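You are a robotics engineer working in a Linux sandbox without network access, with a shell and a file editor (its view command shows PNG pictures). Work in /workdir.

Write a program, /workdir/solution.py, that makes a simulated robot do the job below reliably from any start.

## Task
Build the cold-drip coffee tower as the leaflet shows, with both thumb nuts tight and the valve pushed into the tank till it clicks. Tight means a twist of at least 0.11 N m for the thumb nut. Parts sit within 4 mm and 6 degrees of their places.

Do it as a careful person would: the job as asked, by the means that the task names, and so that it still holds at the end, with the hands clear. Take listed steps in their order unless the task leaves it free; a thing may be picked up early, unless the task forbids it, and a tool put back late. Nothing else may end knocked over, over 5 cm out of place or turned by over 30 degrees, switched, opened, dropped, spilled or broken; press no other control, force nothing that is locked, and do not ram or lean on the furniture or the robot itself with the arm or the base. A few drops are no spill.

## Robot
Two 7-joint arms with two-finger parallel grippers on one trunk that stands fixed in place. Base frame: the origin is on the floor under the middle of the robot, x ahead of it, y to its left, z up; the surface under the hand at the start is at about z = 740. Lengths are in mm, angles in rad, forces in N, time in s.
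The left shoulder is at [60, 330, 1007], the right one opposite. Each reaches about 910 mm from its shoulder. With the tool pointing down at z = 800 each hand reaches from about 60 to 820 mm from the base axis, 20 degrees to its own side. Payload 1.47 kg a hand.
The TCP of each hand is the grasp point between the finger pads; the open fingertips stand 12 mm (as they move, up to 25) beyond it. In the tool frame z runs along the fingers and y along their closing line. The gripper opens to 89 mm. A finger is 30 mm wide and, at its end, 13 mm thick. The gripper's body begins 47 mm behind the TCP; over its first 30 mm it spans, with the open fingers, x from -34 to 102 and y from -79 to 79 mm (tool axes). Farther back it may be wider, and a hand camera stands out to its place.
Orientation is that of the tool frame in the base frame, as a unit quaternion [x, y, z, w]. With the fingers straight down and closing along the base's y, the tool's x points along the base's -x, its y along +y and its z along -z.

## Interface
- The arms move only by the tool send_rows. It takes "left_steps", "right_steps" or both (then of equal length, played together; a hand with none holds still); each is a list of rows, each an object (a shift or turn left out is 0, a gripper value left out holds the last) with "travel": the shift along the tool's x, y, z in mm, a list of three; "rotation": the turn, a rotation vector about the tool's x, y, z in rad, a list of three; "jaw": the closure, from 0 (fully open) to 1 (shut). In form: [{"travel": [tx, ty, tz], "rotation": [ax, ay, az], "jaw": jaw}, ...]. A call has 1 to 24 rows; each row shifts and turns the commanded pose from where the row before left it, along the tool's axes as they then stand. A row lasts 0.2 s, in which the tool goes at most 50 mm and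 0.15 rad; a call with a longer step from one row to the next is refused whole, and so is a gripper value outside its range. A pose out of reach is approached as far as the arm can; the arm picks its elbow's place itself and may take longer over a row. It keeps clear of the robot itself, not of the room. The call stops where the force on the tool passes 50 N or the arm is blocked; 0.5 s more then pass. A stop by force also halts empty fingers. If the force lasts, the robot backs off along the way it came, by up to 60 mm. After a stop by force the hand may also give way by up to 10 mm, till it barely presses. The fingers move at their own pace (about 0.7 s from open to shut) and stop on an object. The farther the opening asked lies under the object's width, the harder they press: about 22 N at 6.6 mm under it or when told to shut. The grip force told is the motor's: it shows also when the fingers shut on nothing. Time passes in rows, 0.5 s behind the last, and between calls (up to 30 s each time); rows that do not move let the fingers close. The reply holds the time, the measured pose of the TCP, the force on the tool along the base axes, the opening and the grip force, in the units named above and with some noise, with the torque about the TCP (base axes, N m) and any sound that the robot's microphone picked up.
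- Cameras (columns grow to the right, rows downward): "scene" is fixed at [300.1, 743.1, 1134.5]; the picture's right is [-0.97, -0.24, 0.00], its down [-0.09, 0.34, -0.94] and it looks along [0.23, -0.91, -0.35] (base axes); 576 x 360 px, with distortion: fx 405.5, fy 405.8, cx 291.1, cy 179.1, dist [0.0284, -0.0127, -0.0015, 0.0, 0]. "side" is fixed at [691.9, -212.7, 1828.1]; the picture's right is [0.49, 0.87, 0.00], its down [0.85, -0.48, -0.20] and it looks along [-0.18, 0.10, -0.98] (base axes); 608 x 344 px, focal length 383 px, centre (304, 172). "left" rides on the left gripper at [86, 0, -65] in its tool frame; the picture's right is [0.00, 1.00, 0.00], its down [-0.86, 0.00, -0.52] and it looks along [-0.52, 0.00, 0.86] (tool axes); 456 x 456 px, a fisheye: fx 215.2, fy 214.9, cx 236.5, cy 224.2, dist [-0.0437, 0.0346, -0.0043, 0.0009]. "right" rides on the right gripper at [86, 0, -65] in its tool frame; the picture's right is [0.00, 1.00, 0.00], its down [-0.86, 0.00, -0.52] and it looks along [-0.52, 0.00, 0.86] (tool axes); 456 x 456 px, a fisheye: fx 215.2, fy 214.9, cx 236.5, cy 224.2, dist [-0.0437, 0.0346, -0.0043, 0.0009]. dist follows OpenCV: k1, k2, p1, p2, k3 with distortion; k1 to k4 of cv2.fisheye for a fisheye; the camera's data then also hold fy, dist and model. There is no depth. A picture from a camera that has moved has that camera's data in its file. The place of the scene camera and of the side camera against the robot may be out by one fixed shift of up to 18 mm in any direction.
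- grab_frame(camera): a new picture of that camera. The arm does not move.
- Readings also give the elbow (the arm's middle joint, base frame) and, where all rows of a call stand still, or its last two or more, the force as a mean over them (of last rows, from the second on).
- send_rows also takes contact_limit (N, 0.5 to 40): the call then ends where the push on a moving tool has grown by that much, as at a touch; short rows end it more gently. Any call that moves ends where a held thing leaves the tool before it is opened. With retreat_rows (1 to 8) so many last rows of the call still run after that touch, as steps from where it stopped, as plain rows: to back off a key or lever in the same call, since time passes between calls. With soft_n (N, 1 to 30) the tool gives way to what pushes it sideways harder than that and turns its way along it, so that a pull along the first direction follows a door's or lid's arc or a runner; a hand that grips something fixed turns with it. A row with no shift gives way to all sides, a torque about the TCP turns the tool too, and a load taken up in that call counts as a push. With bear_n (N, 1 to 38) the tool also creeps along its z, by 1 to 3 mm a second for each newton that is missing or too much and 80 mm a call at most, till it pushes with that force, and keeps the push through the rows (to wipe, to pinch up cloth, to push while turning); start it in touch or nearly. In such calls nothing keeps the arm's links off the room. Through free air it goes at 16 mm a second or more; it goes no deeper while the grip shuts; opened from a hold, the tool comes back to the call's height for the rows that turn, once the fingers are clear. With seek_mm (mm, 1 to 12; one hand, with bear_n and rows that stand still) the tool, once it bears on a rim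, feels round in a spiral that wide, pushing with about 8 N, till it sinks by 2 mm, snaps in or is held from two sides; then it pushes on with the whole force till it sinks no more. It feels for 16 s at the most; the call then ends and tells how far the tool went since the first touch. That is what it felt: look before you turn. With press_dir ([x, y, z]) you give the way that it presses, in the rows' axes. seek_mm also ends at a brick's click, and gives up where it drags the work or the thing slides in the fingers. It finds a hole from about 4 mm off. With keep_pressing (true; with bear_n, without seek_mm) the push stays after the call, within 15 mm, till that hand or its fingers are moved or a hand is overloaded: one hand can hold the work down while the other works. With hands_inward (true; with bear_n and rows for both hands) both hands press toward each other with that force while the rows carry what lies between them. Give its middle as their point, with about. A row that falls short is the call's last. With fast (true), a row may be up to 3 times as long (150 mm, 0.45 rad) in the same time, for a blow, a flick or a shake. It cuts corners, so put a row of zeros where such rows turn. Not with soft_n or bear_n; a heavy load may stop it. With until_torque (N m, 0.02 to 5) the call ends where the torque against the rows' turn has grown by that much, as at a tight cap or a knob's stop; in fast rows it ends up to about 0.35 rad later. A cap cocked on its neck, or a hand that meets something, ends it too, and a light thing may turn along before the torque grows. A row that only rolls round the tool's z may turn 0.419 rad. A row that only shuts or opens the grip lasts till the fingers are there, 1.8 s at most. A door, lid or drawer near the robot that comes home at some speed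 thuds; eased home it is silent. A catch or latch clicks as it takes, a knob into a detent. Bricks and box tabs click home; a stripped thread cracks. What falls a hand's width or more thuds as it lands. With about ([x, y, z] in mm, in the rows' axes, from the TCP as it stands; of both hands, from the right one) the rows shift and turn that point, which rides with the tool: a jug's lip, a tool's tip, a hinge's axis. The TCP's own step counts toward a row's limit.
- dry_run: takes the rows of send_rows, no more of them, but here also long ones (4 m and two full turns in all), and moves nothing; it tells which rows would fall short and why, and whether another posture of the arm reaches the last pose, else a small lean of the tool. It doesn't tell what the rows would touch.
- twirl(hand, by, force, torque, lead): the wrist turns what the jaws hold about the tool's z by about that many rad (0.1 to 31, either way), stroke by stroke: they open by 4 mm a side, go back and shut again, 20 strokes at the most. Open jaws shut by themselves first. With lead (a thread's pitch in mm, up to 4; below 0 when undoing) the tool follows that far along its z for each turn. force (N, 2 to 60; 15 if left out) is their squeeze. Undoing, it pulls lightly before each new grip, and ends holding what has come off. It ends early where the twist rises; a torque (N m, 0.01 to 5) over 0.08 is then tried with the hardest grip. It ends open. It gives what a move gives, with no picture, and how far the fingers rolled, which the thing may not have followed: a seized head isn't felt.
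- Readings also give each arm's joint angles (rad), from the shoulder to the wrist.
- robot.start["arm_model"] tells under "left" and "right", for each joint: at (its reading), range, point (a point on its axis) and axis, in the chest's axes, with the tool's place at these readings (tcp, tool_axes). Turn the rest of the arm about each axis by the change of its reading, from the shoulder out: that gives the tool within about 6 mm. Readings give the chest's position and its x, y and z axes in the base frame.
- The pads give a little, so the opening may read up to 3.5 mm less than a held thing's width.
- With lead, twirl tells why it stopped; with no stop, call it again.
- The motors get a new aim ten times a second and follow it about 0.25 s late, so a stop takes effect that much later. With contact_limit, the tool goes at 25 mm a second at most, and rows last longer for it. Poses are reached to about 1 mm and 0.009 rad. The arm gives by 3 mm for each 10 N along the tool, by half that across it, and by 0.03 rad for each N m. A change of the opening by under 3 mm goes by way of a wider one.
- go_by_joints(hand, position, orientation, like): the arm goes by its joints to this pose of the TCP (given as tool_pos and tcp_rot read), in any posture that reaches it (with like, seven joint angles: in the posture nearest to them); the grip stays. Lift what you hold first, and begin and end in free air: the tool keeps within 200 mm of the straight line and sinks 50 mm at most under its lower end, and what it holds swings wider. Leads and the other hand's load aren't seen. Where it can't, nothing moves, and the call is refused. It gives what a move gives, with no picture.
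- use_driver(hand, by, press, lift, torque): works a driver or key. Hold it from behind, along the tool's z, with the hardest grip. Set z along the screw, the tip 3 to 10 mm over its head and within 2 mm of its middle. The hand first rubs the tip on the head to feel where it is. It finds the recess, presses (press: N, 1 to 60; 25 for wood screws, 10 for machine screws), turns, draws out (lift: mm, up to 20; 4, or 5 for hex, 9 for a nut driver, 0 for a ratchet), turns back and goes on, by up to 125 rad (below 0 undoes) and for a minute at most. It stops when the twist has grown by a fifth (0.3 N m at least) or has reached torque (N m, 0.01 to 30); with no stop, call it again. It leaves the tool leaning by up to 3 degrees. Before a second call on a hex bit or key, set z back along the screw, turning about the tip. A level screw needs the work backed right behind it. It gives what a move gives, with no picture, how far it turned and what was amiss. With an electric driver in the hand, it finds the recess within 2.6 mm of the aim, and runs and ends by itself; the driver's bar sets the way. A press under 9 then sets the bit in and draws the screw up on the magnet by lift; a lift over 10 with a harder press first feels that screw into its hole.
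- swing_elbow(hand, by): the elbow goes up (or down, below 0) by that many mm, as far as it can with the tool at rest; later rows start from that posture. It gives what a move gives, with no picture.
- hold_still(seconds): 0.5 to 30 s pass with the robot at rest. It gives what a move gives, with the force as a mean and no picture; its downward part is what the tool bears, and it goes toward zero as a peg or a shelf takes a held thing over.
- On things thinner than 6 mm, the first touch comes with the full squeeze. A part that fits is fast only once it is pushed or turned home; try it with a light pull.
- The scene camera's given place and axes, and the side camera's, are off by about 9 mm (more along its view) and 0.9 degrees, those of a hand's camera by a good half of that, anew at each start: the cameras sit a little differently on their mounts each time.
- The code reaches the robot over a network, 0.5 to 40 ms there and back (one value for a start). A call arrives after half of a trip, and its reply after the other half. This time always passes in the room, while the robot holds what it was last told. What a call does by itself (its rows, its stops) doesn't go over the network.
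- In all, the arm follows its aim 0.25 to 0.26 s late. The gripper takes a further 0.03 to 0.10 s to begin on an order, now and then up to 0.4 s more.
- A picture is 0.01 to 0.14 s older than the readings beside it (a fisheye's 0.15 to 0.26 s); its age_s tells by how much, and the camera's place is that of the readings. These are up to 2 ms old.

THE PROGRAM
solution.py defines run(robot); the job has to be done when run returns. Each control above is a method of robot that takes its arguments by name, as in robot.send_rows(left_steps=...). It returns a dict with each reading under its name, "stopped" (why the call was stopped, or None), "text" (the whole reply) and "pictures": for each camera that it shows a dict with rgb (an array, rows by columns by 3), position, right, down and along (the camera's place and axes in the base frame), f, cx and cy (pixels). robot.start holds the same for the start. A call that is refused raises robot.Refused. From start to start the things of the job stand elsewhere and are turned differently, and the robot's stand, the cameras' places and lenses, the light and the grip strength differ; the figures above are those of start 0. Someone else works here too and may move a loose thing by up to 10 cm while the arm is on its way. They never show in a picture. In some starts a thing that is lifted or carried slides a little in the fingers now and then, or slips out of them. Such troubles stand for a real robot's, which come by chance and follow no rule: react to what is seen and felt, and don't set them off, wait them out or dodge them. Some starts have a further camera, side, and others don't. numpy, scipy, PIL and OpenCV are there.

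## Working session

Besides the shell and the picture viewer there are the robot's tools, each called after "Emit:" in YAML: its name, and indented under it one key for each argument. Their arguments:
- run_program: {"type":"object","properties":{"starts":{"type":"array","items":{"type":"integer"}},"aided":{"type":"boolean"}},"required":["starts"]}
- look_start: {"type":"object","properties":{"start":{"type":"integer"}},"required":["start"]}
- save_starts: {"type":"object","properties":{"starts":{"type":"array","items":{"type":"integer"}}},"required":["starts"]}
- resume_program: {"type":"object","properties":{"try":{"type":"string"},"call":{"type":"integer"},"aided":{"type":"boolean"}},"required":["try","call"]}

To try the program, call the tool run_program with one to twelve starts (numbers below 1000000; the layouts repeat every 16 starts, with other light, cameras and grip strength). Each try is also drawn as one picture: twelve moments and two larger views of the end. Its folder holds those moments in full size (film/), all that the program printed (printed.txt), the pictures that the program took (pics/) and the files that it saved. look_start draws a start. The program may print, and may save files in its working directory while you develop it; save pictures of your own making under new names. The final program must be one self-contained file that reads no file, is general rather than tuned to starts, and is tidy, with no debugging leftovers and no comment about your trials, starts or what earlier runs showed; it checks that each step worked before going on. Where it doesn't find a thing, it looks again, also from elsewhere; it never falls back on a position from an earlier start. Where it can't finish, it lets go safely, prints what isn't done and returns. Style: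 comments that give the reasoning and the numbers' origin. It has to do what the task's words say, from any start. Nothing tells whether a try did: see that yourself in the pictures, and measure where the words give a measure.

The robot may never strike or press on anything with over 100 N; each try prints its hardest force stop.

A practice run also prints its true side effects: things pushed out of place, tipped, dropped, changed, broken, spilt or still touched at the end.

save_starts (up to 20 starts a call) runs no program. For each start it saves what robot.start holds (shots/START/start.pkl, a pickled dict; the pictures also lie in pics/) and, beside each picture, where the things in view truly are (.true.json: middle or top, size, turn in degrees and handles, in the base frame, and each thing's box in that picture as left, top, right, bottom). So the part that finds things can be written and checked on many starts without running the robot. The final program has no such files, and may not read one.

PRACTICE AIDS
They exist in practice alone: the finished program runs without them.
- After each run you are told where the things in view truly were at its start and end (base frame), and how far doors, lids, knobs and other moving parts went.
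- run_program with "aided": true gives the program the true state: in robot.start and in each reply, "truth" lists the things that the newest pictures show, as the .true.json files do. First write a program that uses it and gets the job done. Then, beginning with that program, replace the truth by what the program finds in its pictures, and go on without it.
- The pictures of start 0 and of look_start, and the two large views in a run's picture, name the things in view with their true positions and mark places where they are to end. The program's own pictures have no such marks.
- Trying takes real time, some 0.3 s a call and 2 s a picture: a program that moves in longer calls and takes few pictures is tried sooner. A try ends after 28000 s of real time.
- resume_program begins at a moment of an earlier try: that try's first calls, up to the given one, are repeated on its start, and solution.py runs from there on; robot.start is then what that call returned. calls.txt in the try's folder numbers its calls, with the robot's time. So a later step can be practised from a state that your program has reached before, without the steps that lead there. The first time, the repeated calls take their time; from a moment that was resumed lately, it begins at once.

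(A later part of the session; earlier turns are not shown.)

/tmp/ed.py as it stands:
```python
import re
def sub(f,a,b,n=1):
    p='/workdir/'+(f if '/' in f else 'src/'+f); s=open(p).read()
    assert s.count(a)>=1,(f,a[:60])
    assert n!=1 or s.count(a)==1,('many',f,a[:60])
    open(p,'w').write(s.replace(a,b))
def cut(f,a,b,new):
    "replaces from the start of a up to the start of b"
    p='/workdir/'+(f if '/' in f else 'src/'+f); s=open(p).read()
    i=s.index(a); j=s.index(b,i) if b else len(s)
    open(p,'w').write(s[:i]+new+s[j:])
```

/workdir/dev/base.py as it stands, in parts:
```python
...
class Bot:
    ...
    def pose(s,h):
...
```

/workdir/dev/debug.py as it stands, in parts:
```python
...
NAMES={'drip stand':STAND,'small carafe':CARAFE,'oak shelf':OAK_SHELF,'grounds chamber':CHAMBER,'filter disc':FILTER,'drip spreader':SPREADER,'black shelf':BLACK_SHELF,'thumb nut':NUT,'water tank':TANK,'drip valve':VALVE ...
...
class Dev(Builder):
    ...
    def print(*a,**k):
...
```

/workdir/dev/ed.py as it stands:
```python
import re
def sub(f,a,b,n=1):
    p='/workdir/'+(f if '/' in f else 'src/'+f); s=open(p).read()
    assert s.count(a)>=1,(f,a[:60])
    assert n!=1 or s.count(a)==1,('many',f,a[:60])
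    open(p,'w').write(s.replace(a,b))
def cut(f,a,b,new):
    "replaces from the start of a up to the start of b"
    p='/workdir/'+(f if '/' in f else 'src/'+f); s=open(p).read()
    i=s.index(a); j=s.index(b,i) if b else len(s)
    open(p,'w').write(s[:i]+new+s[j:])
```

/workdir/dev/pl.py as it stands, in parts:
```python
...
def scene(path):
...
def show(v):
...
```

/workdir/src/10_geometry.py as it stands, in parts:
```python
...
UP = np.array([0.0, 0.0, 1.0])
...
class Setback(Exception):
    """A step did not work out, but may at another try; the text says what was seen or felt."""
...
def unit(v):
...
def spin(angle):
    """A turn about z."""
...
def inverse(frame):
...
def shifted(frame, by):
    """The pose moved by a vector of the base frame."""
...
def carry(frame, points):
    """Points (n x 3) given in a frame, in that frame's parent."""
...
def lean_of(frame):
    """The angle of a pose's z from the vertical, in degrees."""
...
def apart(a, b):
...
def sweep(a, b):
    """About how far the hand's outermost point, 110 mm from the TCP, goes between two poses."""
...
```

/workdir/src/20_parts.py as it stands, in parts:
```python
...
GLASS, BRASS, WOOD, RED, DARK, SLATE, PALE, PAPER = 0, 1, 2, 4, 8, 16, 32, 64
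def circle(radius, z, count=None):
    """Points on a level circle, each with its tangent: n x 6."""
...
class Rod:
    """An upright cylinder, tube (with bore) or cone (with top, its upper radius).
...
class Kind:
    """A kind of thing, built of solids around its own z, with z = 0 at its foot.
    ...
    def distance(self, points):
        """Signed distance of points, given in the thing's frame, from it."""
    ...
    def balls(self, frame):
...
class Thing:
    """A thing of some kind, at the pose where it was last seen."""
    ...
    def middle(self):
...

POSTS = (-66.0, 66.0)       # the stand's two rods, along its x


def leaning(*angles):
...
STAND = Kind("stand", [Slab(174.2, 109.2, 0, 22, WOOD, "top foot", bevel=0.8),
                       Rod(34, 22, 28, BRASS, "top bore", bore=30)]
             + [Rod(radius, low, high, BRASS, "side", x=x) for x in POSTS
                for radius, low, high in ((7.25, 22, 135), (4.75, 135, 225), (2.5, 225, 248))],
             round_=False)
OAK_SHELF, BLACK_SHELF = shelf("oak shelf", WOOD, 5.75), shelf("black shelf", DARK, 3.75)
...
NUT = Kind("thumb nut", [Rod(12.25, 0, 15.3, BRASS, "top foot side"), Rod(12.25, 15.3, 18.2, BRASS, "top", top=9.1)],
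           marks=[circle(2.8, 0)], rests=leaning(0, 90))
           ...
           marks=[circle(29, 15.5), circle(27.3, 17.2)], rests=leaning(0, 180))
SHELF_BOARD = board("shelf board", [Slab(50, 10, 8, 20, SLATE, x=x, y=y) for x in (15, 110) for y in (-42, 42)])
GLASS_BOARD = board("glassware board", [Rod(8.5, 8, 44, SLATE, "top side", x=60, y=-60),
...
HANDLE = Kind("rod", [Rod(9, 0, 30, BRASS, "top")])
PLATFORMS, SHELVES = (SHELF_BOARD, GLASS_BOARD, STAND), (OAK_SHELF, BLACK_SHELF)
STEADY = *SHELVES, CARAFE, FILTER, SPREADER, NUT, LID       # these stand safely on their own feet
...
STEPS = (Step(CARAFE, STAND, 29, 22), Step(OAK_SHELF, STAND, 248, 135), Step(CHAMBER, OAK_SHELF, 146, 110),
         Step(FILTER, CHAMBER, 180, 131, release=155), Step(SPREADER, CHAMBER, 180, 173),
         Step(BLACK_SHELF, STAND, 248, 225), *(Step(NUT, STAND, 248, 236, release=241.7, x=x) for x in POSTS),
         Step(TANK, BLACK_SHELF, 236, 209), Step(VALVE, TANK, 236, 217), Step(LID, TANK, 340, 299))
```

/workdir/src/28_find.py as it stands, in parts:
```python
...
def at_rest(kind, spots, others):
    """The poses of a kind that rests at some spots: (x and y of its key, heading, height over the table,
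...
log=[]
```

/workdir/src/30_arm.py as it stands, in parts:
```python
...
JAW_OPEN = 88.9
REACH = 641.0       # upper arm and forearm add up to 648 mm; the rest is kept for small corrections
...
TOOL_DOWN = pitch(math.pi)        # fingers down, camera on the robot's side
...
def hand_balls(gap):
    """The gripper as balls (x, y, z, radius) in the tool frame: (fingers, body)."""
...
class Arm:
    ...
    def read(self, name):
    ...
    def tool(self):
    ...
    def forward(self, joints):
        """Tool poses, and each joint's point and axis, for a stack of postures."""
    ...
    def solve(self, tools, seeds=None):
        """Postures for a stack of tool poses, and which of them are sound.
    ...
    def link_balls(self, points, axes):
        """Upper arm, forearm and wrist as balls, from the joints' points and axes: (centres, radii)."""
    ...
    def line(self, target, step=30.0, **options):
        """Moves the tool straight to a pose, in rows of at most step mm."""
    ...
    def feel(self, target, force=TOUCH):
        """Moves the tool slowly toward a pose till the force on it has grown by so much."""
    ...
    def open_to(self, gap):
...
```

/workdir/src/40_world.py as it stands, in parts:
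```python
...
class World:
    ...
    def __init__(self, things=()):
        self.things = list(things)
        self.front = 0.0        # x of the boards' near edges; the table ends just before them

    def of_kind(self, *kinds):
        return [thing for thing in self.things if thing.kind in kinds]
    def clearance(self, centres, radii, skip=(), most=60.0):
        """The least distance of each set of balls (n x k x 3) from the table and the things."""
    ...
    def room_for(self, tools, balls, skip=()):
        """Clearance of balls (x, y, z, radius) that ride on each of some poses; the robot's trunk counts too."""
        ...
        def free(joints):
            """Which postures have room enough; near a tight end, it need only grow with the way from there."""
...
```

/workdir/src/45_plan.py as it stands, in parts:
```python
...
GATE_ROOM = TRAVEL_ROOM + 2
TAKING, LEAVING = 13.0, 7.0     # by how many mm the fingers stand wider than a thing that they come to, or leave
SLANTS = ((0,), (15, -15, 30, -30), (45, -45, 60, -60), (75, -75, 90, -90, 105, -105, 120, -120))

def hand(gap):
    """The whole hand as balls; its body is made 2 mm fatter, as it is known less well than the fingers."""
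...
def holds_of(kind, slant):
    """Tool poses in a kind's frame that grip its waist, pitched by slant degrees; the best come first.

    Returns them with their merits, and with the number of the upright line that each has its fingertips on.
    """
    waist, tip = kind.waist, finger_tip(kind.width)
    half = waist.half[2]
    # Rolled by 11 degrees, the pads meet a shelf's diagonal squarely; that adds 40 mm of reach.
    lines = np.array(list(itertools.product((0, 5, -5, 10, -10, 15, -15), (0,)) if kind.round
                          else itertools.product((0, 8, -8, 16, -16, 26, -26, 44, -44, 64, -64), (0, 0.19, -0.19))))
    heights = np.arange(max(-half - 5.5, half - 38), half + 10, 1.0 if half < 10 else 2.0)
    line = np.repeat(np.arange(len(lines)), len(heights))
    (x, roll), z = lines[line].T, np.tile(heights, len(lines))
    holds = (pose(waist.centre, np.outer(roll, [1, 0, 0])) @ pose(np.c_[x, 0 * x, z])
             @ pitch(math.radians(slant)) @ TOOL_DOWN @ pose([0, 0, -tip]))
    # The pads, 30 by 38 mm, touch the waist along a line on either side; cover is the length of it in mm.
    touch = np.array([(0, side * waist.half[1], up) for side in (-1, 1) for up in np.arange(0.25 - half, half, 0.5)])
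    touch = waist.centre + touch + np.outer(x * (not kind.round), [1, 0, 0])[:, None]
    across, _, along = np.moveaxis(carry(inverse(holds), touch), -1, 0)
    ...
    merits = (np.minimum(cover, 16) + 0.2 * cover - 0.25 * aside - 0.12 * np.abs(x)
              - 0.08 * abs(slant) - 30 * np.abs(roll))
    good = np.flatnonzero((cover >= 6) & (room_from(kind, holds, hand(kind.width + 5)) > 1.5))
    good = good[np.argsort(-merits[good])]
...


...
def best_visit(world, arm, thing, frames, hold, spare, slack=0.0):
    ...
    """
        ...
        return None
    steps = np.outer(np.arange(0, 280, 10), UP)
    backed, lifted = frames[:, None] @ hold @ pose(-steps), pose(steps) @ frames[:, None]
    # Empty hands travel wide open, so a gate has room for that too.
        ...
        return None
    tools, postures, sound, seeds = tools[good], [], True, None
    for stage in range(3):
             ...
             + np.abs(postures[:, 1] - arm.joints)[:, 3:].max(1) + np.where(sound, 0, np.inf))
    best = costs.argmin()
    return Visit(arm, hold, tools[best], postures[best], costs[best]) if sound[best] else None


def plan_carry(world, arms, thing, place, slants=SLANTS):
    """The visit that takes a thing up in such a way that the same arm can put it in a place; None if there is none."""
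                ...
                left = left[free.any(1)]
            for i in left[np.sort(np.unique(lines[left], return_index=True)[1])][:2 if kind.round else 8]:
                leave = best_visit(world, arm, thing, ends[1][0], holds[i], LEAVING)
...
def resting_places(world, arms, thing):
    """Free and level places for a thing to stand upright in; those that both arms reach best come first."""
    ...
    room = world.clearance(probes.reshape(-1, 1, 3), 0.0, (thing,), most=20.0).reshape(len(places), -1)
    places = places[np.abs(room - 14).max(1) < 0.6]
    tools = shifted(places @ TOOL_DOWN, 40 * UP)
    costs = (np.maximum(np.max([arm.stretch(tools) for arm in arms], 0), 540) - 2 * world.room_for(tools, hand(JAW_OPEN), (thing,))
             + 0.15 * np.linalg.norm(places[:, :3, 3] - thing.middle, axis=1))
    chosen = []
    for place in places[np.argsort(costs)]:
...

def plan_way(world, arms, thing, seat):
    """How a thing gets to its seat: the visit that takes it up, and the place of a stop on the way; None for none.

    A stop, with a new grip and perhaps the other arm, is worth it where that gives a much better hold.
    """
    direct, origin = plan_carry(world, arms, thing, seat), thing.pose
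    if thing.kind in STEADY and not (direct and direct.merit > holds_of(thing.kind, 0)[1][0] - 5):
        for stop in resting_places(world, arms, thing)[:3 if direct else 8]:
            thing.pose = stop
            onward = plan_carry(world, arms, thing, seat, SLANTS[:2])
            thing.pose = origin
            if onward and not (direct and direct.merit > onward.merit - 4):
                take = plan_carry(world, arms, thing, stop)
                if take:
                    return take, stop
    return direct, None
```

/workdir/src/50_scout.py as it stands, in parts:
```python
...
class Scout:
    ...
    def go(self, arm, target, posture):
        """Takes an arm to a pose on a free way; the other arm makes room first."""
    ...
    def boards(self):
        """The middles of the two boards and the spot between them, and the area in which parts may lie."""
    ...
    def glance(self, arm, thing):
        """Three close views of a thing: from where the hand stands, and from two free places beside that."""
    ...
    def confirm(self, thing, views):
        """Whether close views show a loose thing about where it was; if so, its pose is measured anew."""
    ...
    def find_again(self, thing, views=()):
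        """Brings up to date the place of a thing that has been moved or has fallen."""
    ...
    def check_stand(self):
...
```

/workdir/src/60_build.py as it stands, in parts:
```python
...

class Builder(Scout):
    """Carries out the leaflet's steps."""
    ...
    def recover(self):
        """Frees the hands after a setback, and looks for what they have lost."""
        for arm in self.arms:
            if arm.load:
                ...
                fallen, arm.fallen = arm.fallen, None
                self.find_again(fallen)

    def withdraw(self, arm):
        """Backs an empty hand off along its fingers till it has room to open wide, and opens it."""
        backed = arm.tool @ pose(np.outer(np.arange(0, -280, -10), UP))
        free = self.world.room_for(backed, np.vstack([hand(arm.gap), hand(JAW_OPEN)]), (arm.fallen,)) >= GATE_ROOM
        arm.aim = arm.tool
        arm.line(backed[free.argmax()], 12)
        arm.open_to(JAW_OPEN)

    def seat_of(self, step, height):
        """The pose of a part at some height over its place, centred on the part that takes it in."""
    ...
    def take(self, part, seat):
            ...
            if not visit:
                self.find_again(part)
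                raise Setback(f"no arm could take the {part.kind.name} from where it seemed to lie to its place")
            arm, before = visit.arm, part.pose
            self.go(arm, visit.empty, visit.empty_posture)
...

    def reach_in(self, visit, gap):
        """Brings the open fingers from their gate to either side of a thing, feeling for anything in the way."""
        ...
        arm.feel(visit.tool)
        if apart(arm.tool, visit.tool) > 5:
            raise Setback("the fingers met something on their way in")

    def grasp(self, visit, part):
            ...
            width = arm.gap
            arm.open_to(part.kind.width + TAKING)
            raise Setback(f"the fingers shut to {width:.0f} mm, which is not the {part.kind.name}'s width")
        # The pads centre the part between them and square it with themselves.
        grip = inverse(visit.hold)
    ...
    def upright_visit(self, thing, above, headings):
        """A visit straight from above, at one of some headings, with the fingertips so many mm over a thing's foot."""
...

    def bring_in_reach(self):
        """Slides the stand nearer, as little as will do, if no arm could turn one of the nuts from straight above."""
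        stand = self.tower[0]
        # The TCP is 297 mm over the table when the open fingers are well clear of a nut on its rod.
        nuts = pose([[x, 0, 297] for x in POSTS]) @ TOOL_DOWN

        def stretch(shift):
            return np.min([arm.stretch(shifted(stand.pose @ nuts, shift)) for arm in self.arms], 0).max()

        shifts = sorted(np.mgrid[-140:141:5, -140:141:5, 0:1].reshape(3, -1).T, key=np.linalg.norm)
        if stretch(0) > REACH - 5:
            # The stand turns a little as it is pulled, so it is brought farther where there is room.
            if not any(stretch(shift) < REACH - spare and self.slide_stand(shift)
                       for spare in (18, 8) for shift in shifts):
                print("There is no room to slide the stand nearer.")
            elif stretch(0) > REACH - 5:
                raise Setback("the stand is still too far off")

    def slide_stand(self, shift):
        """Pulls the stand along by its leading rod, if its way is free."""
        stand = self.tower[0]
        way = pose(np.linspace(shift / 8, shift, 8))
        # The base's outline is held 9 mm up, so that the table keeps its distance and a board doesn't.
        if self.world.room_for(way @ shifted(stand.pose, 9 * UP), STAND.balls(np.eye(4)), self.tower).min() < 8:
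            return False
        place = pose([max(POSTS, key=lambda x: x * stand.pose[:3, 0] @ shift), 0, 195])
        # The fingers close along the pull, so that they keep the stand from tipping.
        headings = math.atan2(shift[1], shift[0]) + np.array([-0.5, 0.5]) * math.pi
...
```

```bash
cd /workdir; export OMP_NUM_THREADS=1 OPENBLAS_NUM_THREADS=1; cat > /tmp/e.py <<'E'
exec(open('/workdir/dev/ed.py').read())
sub('40_world.py','''        self.front = 0.0        # x of the boards' near edges; the table ends just before them
''','''        self.front = 0.0        # x of the boards' near edges; the table ends just before them
        self.dead_ends = []     # tool poses at which a grasp has failed
''')
sub('45_plan.py','''(75, -75, 90, -90, 105, -105, 120, -120))''','''(75, -75, 90, -90, 105, -105, 120, -120, 135, -135))''')
sub('45_plan.py','''    # Rolled by 11 degrees, the pads meet a shelf's diagonal squarely; that adds 40 mm of reach.
''','''    # Rolled by 11 degrees, the pads meet a shelf's diagonal squarely; that adds 40 mm of reach, but it may tip.
''')
sub('45_plan.py','''30 * np.abs(roll))''','''50 * np.abs(roll))''')
sub('45_plan.py','''    steps = np.outer(np.arange(0, 280, 10), UP)
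''','''    steps = np.outer(np.r_[3, 10:280:10], UP)
''')
cut('45_plan.py','''    tools, postures, sound, seeds = tools[good]''','''    best = costs.argmin()''','''    tools, postures, sound, seeds, elbow_room = tools[good], [], True, None, np.inf
    for stage in range(3):
        seeds, reached = arm.solve(tools[:, stage], seeds)
        elbow_room = np.minimum(elbow_room, world.clearance(*arm.link_balls(*arm.forward(seeds)[1:]), skip))
        sound = sound & reached & (elbow_room > GATE_ROOM - 2 * slack)
        postures.append(seeds)
    postures = np.stack(postures, 1)
    # Room counts most; then come a wrist far from its stop, a bent arm, an upright tool and a short way.
    costs = (-np.minimum(room[good], 8) - 1.5 * np.minimum(out[good, 0] - 4, 0) + 0.15 * np.maximum(45 - elbow_room, 0)
             + 8 * np.maximum(np.abs(postures[..., 6]).max(1) - 2.2, 0)
             + 0.1 * np.maximum(stretch[good] - 605, 0) + 3 * tools[:, 1, 2, 2]
             + np.abs(postures[:, 1] - arm.joints)[:, 3:].max(1) + np.where(sound, 0, np.inf))
    for dead_end, turn in itertools.product(world.dead_ends, (0, math.pi)):
        costs += np.maximum(10 - sweep(tools[:, 1], dead_end @ spin(turn)) / 7, 0)
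''')
sub('45_plan.py','''    places = places[np.abs(room - 14).max(1) < 0.6]
''','''    places = places[np.abs(room - 14).max(1) < 0.6]
    if kind in SHELVES:
        risers = world.of_kind(SHELF_BOARD)[0].pose @ pose([[x, 0, 20] for x in RISERS], UP * math.pi / 2)
        places = np.vstack([places, risers[world.room_for(shifted(risers, 5 * UP), kind.balls(np.eye(4)), (thing,)) > 4]])
''')
sub('20_parts.py','''POSTS = (-66.0, 66.0)       # the stand's two rods, along its x
''','''POSTS = (-66.0, 66.0)       # the stand's two rods, along its x
RISERS = (15.0, 110.0)      # the two pairs of blocks on which the shelves lie, along their board's x
''')
sub('20_parts.py','''for x in (15, 110) for y''','''for x in RISERS for y''')
cut('45_plan.py','''def plan_way(''',None,'''def plan_way(world, arms, thing, seat):
    """How a thing gets to its seat: the visit that takes it up, and the place of a stop on the way; None for none.

    A stop, with a new grip and perhaps the other arm, is worth it where that gives a much better hold.
    """
    kind, origin = thing.kind, thing.pose
    direct = plan_carry(world, arms, thing, seat)
    if direct and (kind not in STEADY or direct.merit > holds_of(kind, 0)[1][0] - 5):
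        return direct, None
    stops = resting_places(world, arms, thing)
    for stop in stops[:5 if direct else 8] * (kind in STEADY):
        thing.pose = stop
        onward = plan_carry(world, arms, thing, seat, SLANTS[:2])
        thing.pose = origin
        take = onward and not (direct and direct.merit > onward.merit - 4) and plan_carry(world, arms, thing, stop)
        if take:
            return take, stop
    # Close to the table the hand can turn by 105 degrees at most. So a thing that stands on its head is first
    # let go a little past lying, from where it settles on its side or on its foot.
    for stop, heading in itertools.product(stops[:4 * (kind.round and lean_of(origin) > 120)], np.arange(4) * math.pi / 2):
        tilted = at_rest(kind, np.array([[*stop[:2, 3], heading, 2, math.radians(80), 0]]), world.things)[0]
        take = plan_carry(world, arms, thing, tilted, SLANTS[-1:])
        if take:
            return take, tilted
    return direct, None
''')
sub('20_parts.py','''PLATFORMS, SHELVES''','''SPOT = Kind("spot", [Rod(2, 0, 4, GLASS, "top", bore=-2)])       # a point to put the shut fingers on
PLATFORMS, SHELVES''')
sub('60_build.py','''                self.find_again(part)
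                raise Setback(f"no arm could take the {part.kind.name} from where it seemed to lie to its place")
''','''                self.drag(part)
                raise Setback(f"no arm could take the {part.kind.name} from where it seemed to lie to its place")
''')
sub('60_build.py','''    def reach_in(self, visit, gap):''','''    def drag(self, part):
        """Has a look at a part that no hold suits, and draws it 25 mm into the open under the shut fingers."""
        def visit_top():
            top = pose([*part.middle[:2], carry(part.pose, part.kind.skin)[:, 2].max()])
            return self.upright_visit(Thing(SPOT, top), 5.0, np.arange(24) * math.pi / 12)

        visit, before = visit_top(), part.pose
        if not visit:
            return self.find_again(part)
        self.go(visit.arm, visit.empty, visit.empty_posture)
        views = self.glance(visit.arm, part)
        if not self.confirm(part, views):
            return self.find_again(part, views)
        visit = before[:3, 2] @ part.pose[:3, 2] > math.cos(0.3) and visit_top()
        if visit:
            shifts = circle(25, 0, 12)[:, :3]
            probes = part.middle + shifts[:, None] + circle(part.kind.size + 8, 0)[:, :3]
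            rooms = self.world.clearance(probes.reshape(-1, 1, 3), 0.0, (part,), most=7.0).reshape(len(shifts), -1)
            # Of ways that are alike, the one toward the middle of the table is taken.
            shift = shifts[np.argmax(rooms.mean(1) + 0.01 * shifts @ unit(self.boards()[0][1] - part.middle))]
            self.reach_in(visit, 0.0)
            visit.arm.feel(shifted(visit.tool, -12 * UP), 2.5)
            visit.arm.line(shifted(visit.arm.aim, shift), 2.5, bear_n=3)
            self.withdraw(visit.arm)
            part.pose = shifted(part.pose, shift)
            self.find_again(part, self.glance(visit.arm, part))

    def reach_in(self, visit, gap):''')
sub('60_build.py','''        if apart(arm.tool, visit.tool) > 5:
''','''        if apart(arm.tool, visit.tool) > 5:
            self.world.dead_ends.append(visit.tool)
''')
sub('60_build.py','''            arm.open_to(part.kind.width + TAKING)
            raise''','''            arm.open_to(part.kind.width + TAKING)
            self.world.dead_ends.append(visit.tool)
            raise''')
sub('60_build.py','''        free = self.world.room_for(backed, np.vstack([hand(arm.gap), hand(JAW_OPEN)]), (arm.fallen,)) >= GATE_ROOM
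        arm.aim = arm.tool
        arm.line(backed[free.argmax()], 12)
''','''        rooms = self.world.room_for(backed, np.vstack([hand(arm.gap), hand(JAW_OPEN)]), (arm.fallen,))
        arm.aim = arm.tool
        arm.line(backed[np.minimum(rooms, GATE_ROOM).argmax()], 12)
''')
sub('60_build.py','''        """Frees the hands after a setback, and looks for what they have lost."""
''','''        """Frees the hands after a setback, looks for what they have lost, and whether the tower was struck."""
''')
sub('60_build.py','''                self.find_again(fallen)
''','''                self.find_again(fallen)
        self.check_stand()
''')
cut('60_build.py','''    def bring_in_reach(self):''','''        # The fingers close along the pull''','''    def bring_in_reach(self):
        """Slides the stand nearer, as little as will do, if no arm could turn one of the nuts from straight above."""
        stand = self.tower[0]
        # The TCP is 297 mm over the table when the open fingers are well clear of a nut on its rod.
        nuts = pose([[x, 0, 297] for x in POSTS]) @ TOOL_DOWN

        def stretch(frames):
            return np.min([arm.stretch(frames[..., None, :, :] @ nuts) for arm in self.arms], 0).max()

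        shifts = sorted(np.mgrid[-140:141:5, -140:141:5, 0:1].reshape(3, -1).T, key=np.linalg.norm)
        if stretch(stand.pose) > REACH - 5:
            if not any(stretch(towed(stand.pose, shift)[1][-1]) < REACH - spare and self.slide_stand(shift)
                       for spare in (15, 6) for shift in shifts):
                print("There is no room to slide the stand nearer.")
            elif stretch(stand.pose) > REACH - 5:
                raise Setback("the stand is still too far off")

    def slide_stand(self, shift):
        """Pulls the stand along by its leading rod, if its way is free."""
        stand = self.tower[0]
        post, way = towed(stand.pose, shift)
        # The base's outline is held 9 mm up, so that the table keeps its distance and a board doesn't.
        if self.world.room_for(shifted(way, 9 * UP), STAND.balls(np.eye(4)), self.tower).min() < 8:
            return False
        place = pose([post, 0, 195])
''')
sub('60_build.py','''class Builder(Scout):''','''def towed(frame, shift):
    """The rod that leads as the stand is pulled along by a shift, and its poses on the way (steps x 2).

    It swings in line behind that rod like a trailer, whose length is between 55 and 170 mm as the base rubs.
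    """
    post, shares = max(POSTS, key=lambda x: x * frame[:3, 0] @ shift), np.linspace(1 / 8, 1, 8)[:, None]
    rod, ahead = carry(frame, np.array([[post, 0, 0]]))[0], post * frame[:3, 0]
    angle = math.atan2(np.cross(shift, ahead)[2], shift @ ahead)
    turns = 2 * np.arctan(math.tan(angle / 2) * np.exp(-shares * np.linalg.norm(shift) / [55, 170])) - angle
    return post, pose(rod + shares[..., None] * shift, turns[..., None] * UP) @ pose(-rod) @ frame


class Builder(Scout):''')
sub('20_parts.py','''Rod(2, 0, 4, GLASS, "top", bore=-2)''','''Rod(3.5, 0, 4, GLASS, "top")''')
E
python /tmp/e.py; cat > /tmp/t.py <<'E'
exec(open("/workdir/dev/pl.py").read())
b=scene('023_start29/state334.pkl'); w=b.world; step=STEPS[5]; part=w.of_kind(BLACK_SHELF)[0]; seat=b.seat_of(step,step.release)
t0=time.time(); v,stop=plan_way(w,b.arms,part,seat); print(show(v),stop is not None and stop[:3,3],time.time()-t0)
part.pose=stop; v,stop=plan_way(w,b.arms,part,seat); print(show(v),stop)
b=scene('023_start30/state438.pkl'); w=b.world; step=STEPS[7]; part=[t for t in w.of_kind(NUT) if t not in b.tower][0]; seat=b.seat_of(step,step.release)
print(part.middle,[(t.kind.name,t.middle) for t in w.things if np.linalg.norm(t.middle-part.middle)<220])
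for i in range(3):
    v,stop=plan_way(w,b.arms,part,seat); print(show(v),v.tool[:3,1],w.room_for(shifted(v.tool,3*UP)[None],hand(37.5),(part,))); w.dead_ends.append(v.tool)
E
python /tmp/t.py
```

```text
left slant -0 roll 0 hold [44.    0.   15.72] cost -5.9 merit 7.9 stretch 633 q [ 0.27  1.09  0.04  0.82 -0.04  1.23 -1.28] [643.41  85.9  760.  ] 6.933958530426025
right slant -0 roll 0 hold [ 8.    0.   15.72] cost -6.0 merit 12.2 stretch 636 q [ 0.6   1.12  0.03  0.79 -0.03  1.22 -0.94] None
[554.96 179.88 749.1 ] [('shelf board', array([625.29,  42.04, 750.  ])), ('thumb nut', array([554.96, 179.88, 749.1 ])), ('tank lid', array([556.68,  32.75, 756.6 ]))]
right slant -0 roll 0 hold [-0.   0.  26.4] cost -1.4 merit 16.8 stretch 634 q [ 0.79  1.11  0.02  0.81 -0.02  1.22 -0.76] [ 1. -0. -0.] [2.65]
right slant -0 roll 0 hold [-0.   0.  26.4] cost 8.6 merit 16.8 stretch 634 q [ 0.79  1.11  0.02  0.81 -0.02  1.22 -0.76] [ 1. -0. -0.] [2.65]
right slant -0 roll 0 hold [-0.   0.  26.4] cost 18.6 merit 16.8 stretch 634 q [ 0.79  1.11  0.02  0.81 -0.02  1.22 -0.76] [ 1. -0. -0.] [2.65]
```

```bash
cd /workdir; export OMP_NUM_THREADS=1 OPENBLAS_NUM_THREADS=1; cat > /tmp/e.py <<'E'
exec(open('/workdir/dev/ed.py').read())
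sub('45_plan.py','''    steps = np.outer(np.r_[3, 10:280:10], UP)
''','''    steps = np.outer(np.arange(0, 280, 10), UP)
''')
cut('45_plan.py','''    # Room counts most; then''','''    best = costs.argmin()''','''    # A board's edge is known to 2 or 3 mm only, so the fingertips should have room even if they were 4 mm fatter.
    foot_room = world.room_for(shifted(tools[:, 1], 3 * UP), hand_balls(kind.width + spare + 8)[0] * [1.33, 1, 1, 1], skip)
    # Room counts most; then come a wrist far from its stop, a bent arm, an upright tool and a short way.
    costs = (-np.minimum(room[good], 8) + 1.5 * np.maximum(3 - foot_room, 0) + 0.15 * np.maximum(45 - elbow_room, 0)
             + 8 * np.maximum(np.abs(postures[..., 6]).max(1) - 2.2, 0)
             + 0.1 * np.maximum(stretch[good] - 605, 0) + 3 * tools[:, 1, 2, 2]
             + np.abs(postures[:, 1] - arm.joints)[:, 3:].max(1) + np.where(sound, 0, np.inf))
    for dead_end, turn in itertools.product(world.dead_ends, (0, math.pi)):
        costs += 12 * np.exp(-sweep(tools[:, 1], dead_end @ spin(turn)) / 20)
''')
sub('45_plan.py','''[:2 if kind.round else 8]''','''[:3 if kind.round else 8]''')
sub('45_plan.py','''hand_balls(kind.width + spare + 8)[0] * [1.33, 1, 1, 1], skip)''','''fatter, skip)''')
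sub('45_plan.py','''    foot_room = world''','''    fatter = np.vstack([hand_balls(kind.width + spare)[0] * [1, side, 1, 1] + [x, 0, 0, 0] for x in (-4, 4) for side in (1,)])
    foot_room = world''')
sub('45_plan.py','''    fatter = np.vstack([hand_balls(kind.width + spare)[0] * [1, side, 1, 1] + [x, 0, 0, 0] for x in (-4, 4) for side in (1,)])
''','''    fatter = opened + np.sign(opened) * [4, 4, 0, 0]
''')
E
python /tmp/e.py; python /tmp/t.py
cat > dev/p1.py <<'E'
"how often is there a plan for a dropped part?"
exec(open("/workdir/dev/pl.py").read())
rng=np.random.default_rng(int(sys.argv[3])); kind=NAMES[sys.argv[1]]; lean=float(sys.argv[2]); res=[]
for run in sorted(glob.glob('/workdir/runs/023_*')):
    fs=[l.split()[0] for l in open(run+'/log.txt') if '== '+kind.name in l]
    if not fs: continue
    b=scene('%s/state%s.pkl'%(run[14:],fs[0])); w=b.world; step=[s for s in STEPS if s.kind is kind][0]; seat=b.seat_of(step,step.release)
    part=[t for t in w.of_kind(kind) if t not in b.tower][0]; p0=part.middle
    for i in range(int(sys.argv[4])):
        while True:
            xy=p0[:2]+rng.normal(0,60,2); P=at_rest(kind,np.array([[*xy,rng.uniform(0,6.28),0,math.radians(lean),0]]),w.things)[0]
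            if xy[0]>w.front and w.room_for(shifted(P,1.5*UP)[None],kind.balls(np.eye(4)),(part,))[0]>0.5: break
        part.pose=P; t0=time.time(); v,stop=plan_way(w,b.arms,part,seat); r='none' if not v else 'direct' if stop is None else 'stop%d'%round(lean_of(stop)); res.append(r)
        if not v:
            top=pose([*part.middle[:2],carry(part.pose,part.kind.skin)[:,2].max()]); r+=' drag '+str(bool(b.upright_visit(Thing(SPOT,top),5.0,np.arange(24)*math.pi/12)))
            near=sorted((round(float(t.kind.distance(carry(inverse(t.pose),part.middle[None]))[0])),t.kind.name) for t in w.things if t is not part)[:2]
            print(run[14:],part.middle.round(),r,near,'%.0fs'%(time.time()-t0),flush=True)
import collections; print(kind.name,lean,collections.Counter(res))
E
(time python dev/p1.py "thumb nut" 90 0 4) > /tmp/o1 2>&1 & (time python dev/p1.py "thumb nut" 180 0 3) > /tmp/o2 2>&1; wait; cat /tmp/o1 /tmp/o2
```

```text
left slant -0 roll 0 hold [44.    0.   15.72] cost -5.9 merit 7.9 stretch 633 q [ 0.27  1.09  0.04  0.82 -0.04  1.23 -1.28] [643.41  85.9  760.  ] 6.333310604095459
right slant -0 roll 0 hold [ 8.    0.   15.72] cost -6.0 merit 12.2 stretch 636 q [ 0.6   1.12  0.03  0.79 -0.03  1.22 -0.94] None
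[554.96 179.88 749.1 ] [('shelf board', array([625.29,  42.04, 750.  ])), ('thumb nut', array([554.96, 179.88, 749.1 ])), ('tank lid', array([556.68,  32.75, 756.6 ]))]
right slant -0 roll 0 hold [-0.   0.  26.4] cost 3.1 merit 16.8 stretch 634 q [ 0.79  1.11  0.02  0.81 -0.02  1.22 -0.76] [ 1. -0. -0.] [2.65]
right slant -0 roll 0 hold [-0.   0.  26.4] cost 15.1 merit 16.8 stretch 634 q [ 0.79  1.11  0.02  0.81 -0.02  1.22 -0.76] [ 1. -0. -0.] [2.65]
right slant -0 roll 0 hold [-0.   0.  26.4] cost 27.1 merit 16.8 stretch 634 q [ 0.79  1.11  0.02  0.81 -0.02  1.22 -0.76] [ 1. -0. -0.] [2.65]
Still running in the background as job /tmp/bash_jobs.1000/187b1091d897 (pid 1827).
```

```bash
cat /tmp/o1 /tmp/o2; ps aux | grep p1.py | head
```

```text
023_start20 [659. 160. 760.] none drag True [(12, 'shelf board'), (158, 'thumb nut')] 64s
023_start20 [522. 173. 760.] none drag True [(12, 'shelf board'), (24, 'thumb nut')] 93s
023_start20 [660. 159. 757.] none drag True [(9, 'shelf board'), (159, 'thumb nut')] 94s
agent     1854  0.0  0.0   4320  2660 ?        S    16:53   0:00 grep p1.py
```

```bash
kill -- -$(cat /tmp/bash_jobs.1000/187b1091d897/pid); cd /workdir; export OMP_NUM_THREADS=1 OPENBLAS_NUM_THREADS=1; cat > /tmp/t2.py <<'E'
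exec(open("/workdir/dev/pl.py").read())
import cProfile,pstats
run='023_start20'; fs=[l.split()[0] for l in open('/workdir/runs/'+run+'/log.txt') if '== thumb nut' in l]
b=scene('%s/state%s.pkl'%(run,fs[0])); w=b.world; step=STEPS[6]; seat=b.seat_of(step,step.release); part=w.of_kind(NUT)[0]
part.pose=at_rest(NUT,np.array([[659,160,1.5,0,math.pi/2,0]]),w.things)[0]; print(part.pose[:3,2],seat[:3,3])
cProfile.run('v,stop=plan_way(w,b.arms,part,seat)','/tmp/prof'); print(show(v),stop); pstats.Stats('/tmp/prof').sort_stats('cumtime').print_stats(14)
E
timeout 300 python /tmp/t2.py | cut -c1-150
```

```text
[ 1.   -0.07  0.  ] [ 459.37 -188.73  981.7 ]
none None
Mon Dec 21 16:54:48 2026    /tmp/prof

         12295958 function calls in 62.375 seconds

   Ordered by: cumulative time
   List reduced from 216 to 14 due to restriction <14>

   ncalls  tottime  percall  cumtime  percall filename:lineno(function)
        1    0.000    0.000   62.375   62.375 {built-in method builtins.exec}
        1    0.000    0.000   62.374   62.374 <string>:1(<module>)
        1    0.001    0.001   62.374   62.374 /workdir/src/45_plan.py:172(plan_way)
       17    0.179    0.011   62.339    3.667 /workdir/src/45_plan.py:120(plan_carry)
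     2037    0.589    0.000   46.688    0.023 /workdir/src/40_world.py:37(room_for)
     2984   25.344    0.008   44.189    0.015 /workdir/src/40_world.py:21(clearance)
      216    0.245    0.001   29.757    0.138 /workdir/src/45_plan.py:72(best_visit)
    10982    8.226    0.001   13.614    0.001 /workdir/src/20_parts.py:116(distance)
      576    0.849    0.001   13.463    0.023 /workdir/src/30_arm.py:104(solve)
    11904    2.540    0.000    8.109    0.001 /workdir/src/30_arm.py:80(forward)
    61369    4.976    0.000    5.251    0.000 /workdir/src/10_geometry.py:71(carry)
    12775    3.443    0.000    4.434    0.000 /workdir/src/20_parts.py:75(sideways)
```

```bash
cd /workdir; ls; ls src dev; wc -l src/*.py; ps aux | grep -c python; ls runs | tail -5
```

```text
dev
pics
runs
shots
solution.py
src
start0
view
dev:
__pycache__
arm_overlay.py
ba.py
base.py
cam.py
collect.py
data.py
dd.py
debug.py
ed.py
ev.sh
g1.py
g2.py
g3.py
g4.py
g5.py
g6.py
g7.py
g8.py
h1.py
h2.py
h3.py
h4.py
h5.py
h6.py
kin.py
lab.py
lay.py
lg.sh
mk.sh
p1.py
pl.py
t1.py
t10.py
t11.py
t12.py
t13.py
t14.py
t15.py
t16.py
t2.py
t3.py
t4.py
t5.py
t6.py
t7.py
t8.py
t9.py
truth.py

src:
10_geometry.py
20_parts.py
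25_sight.py
27_fit.py
28_find.py
30_arm.py
40_world.py
45_plan.py
50_scout.py
60_build.py
   112 src/10_geometry.py
   239 src/20_parts.py
   199 src/25_sight.py
    65 src/27_fit.py
   313 src/28_find.py
   217 src/30_arm.py
   125 src/40_world.py
   196 src/45_plan.py
   252 src/50_scout.py
   408 src/60_build.py
  2126 total
2
023_start31
023_start35
023_start41
024_start29
025_start29
```

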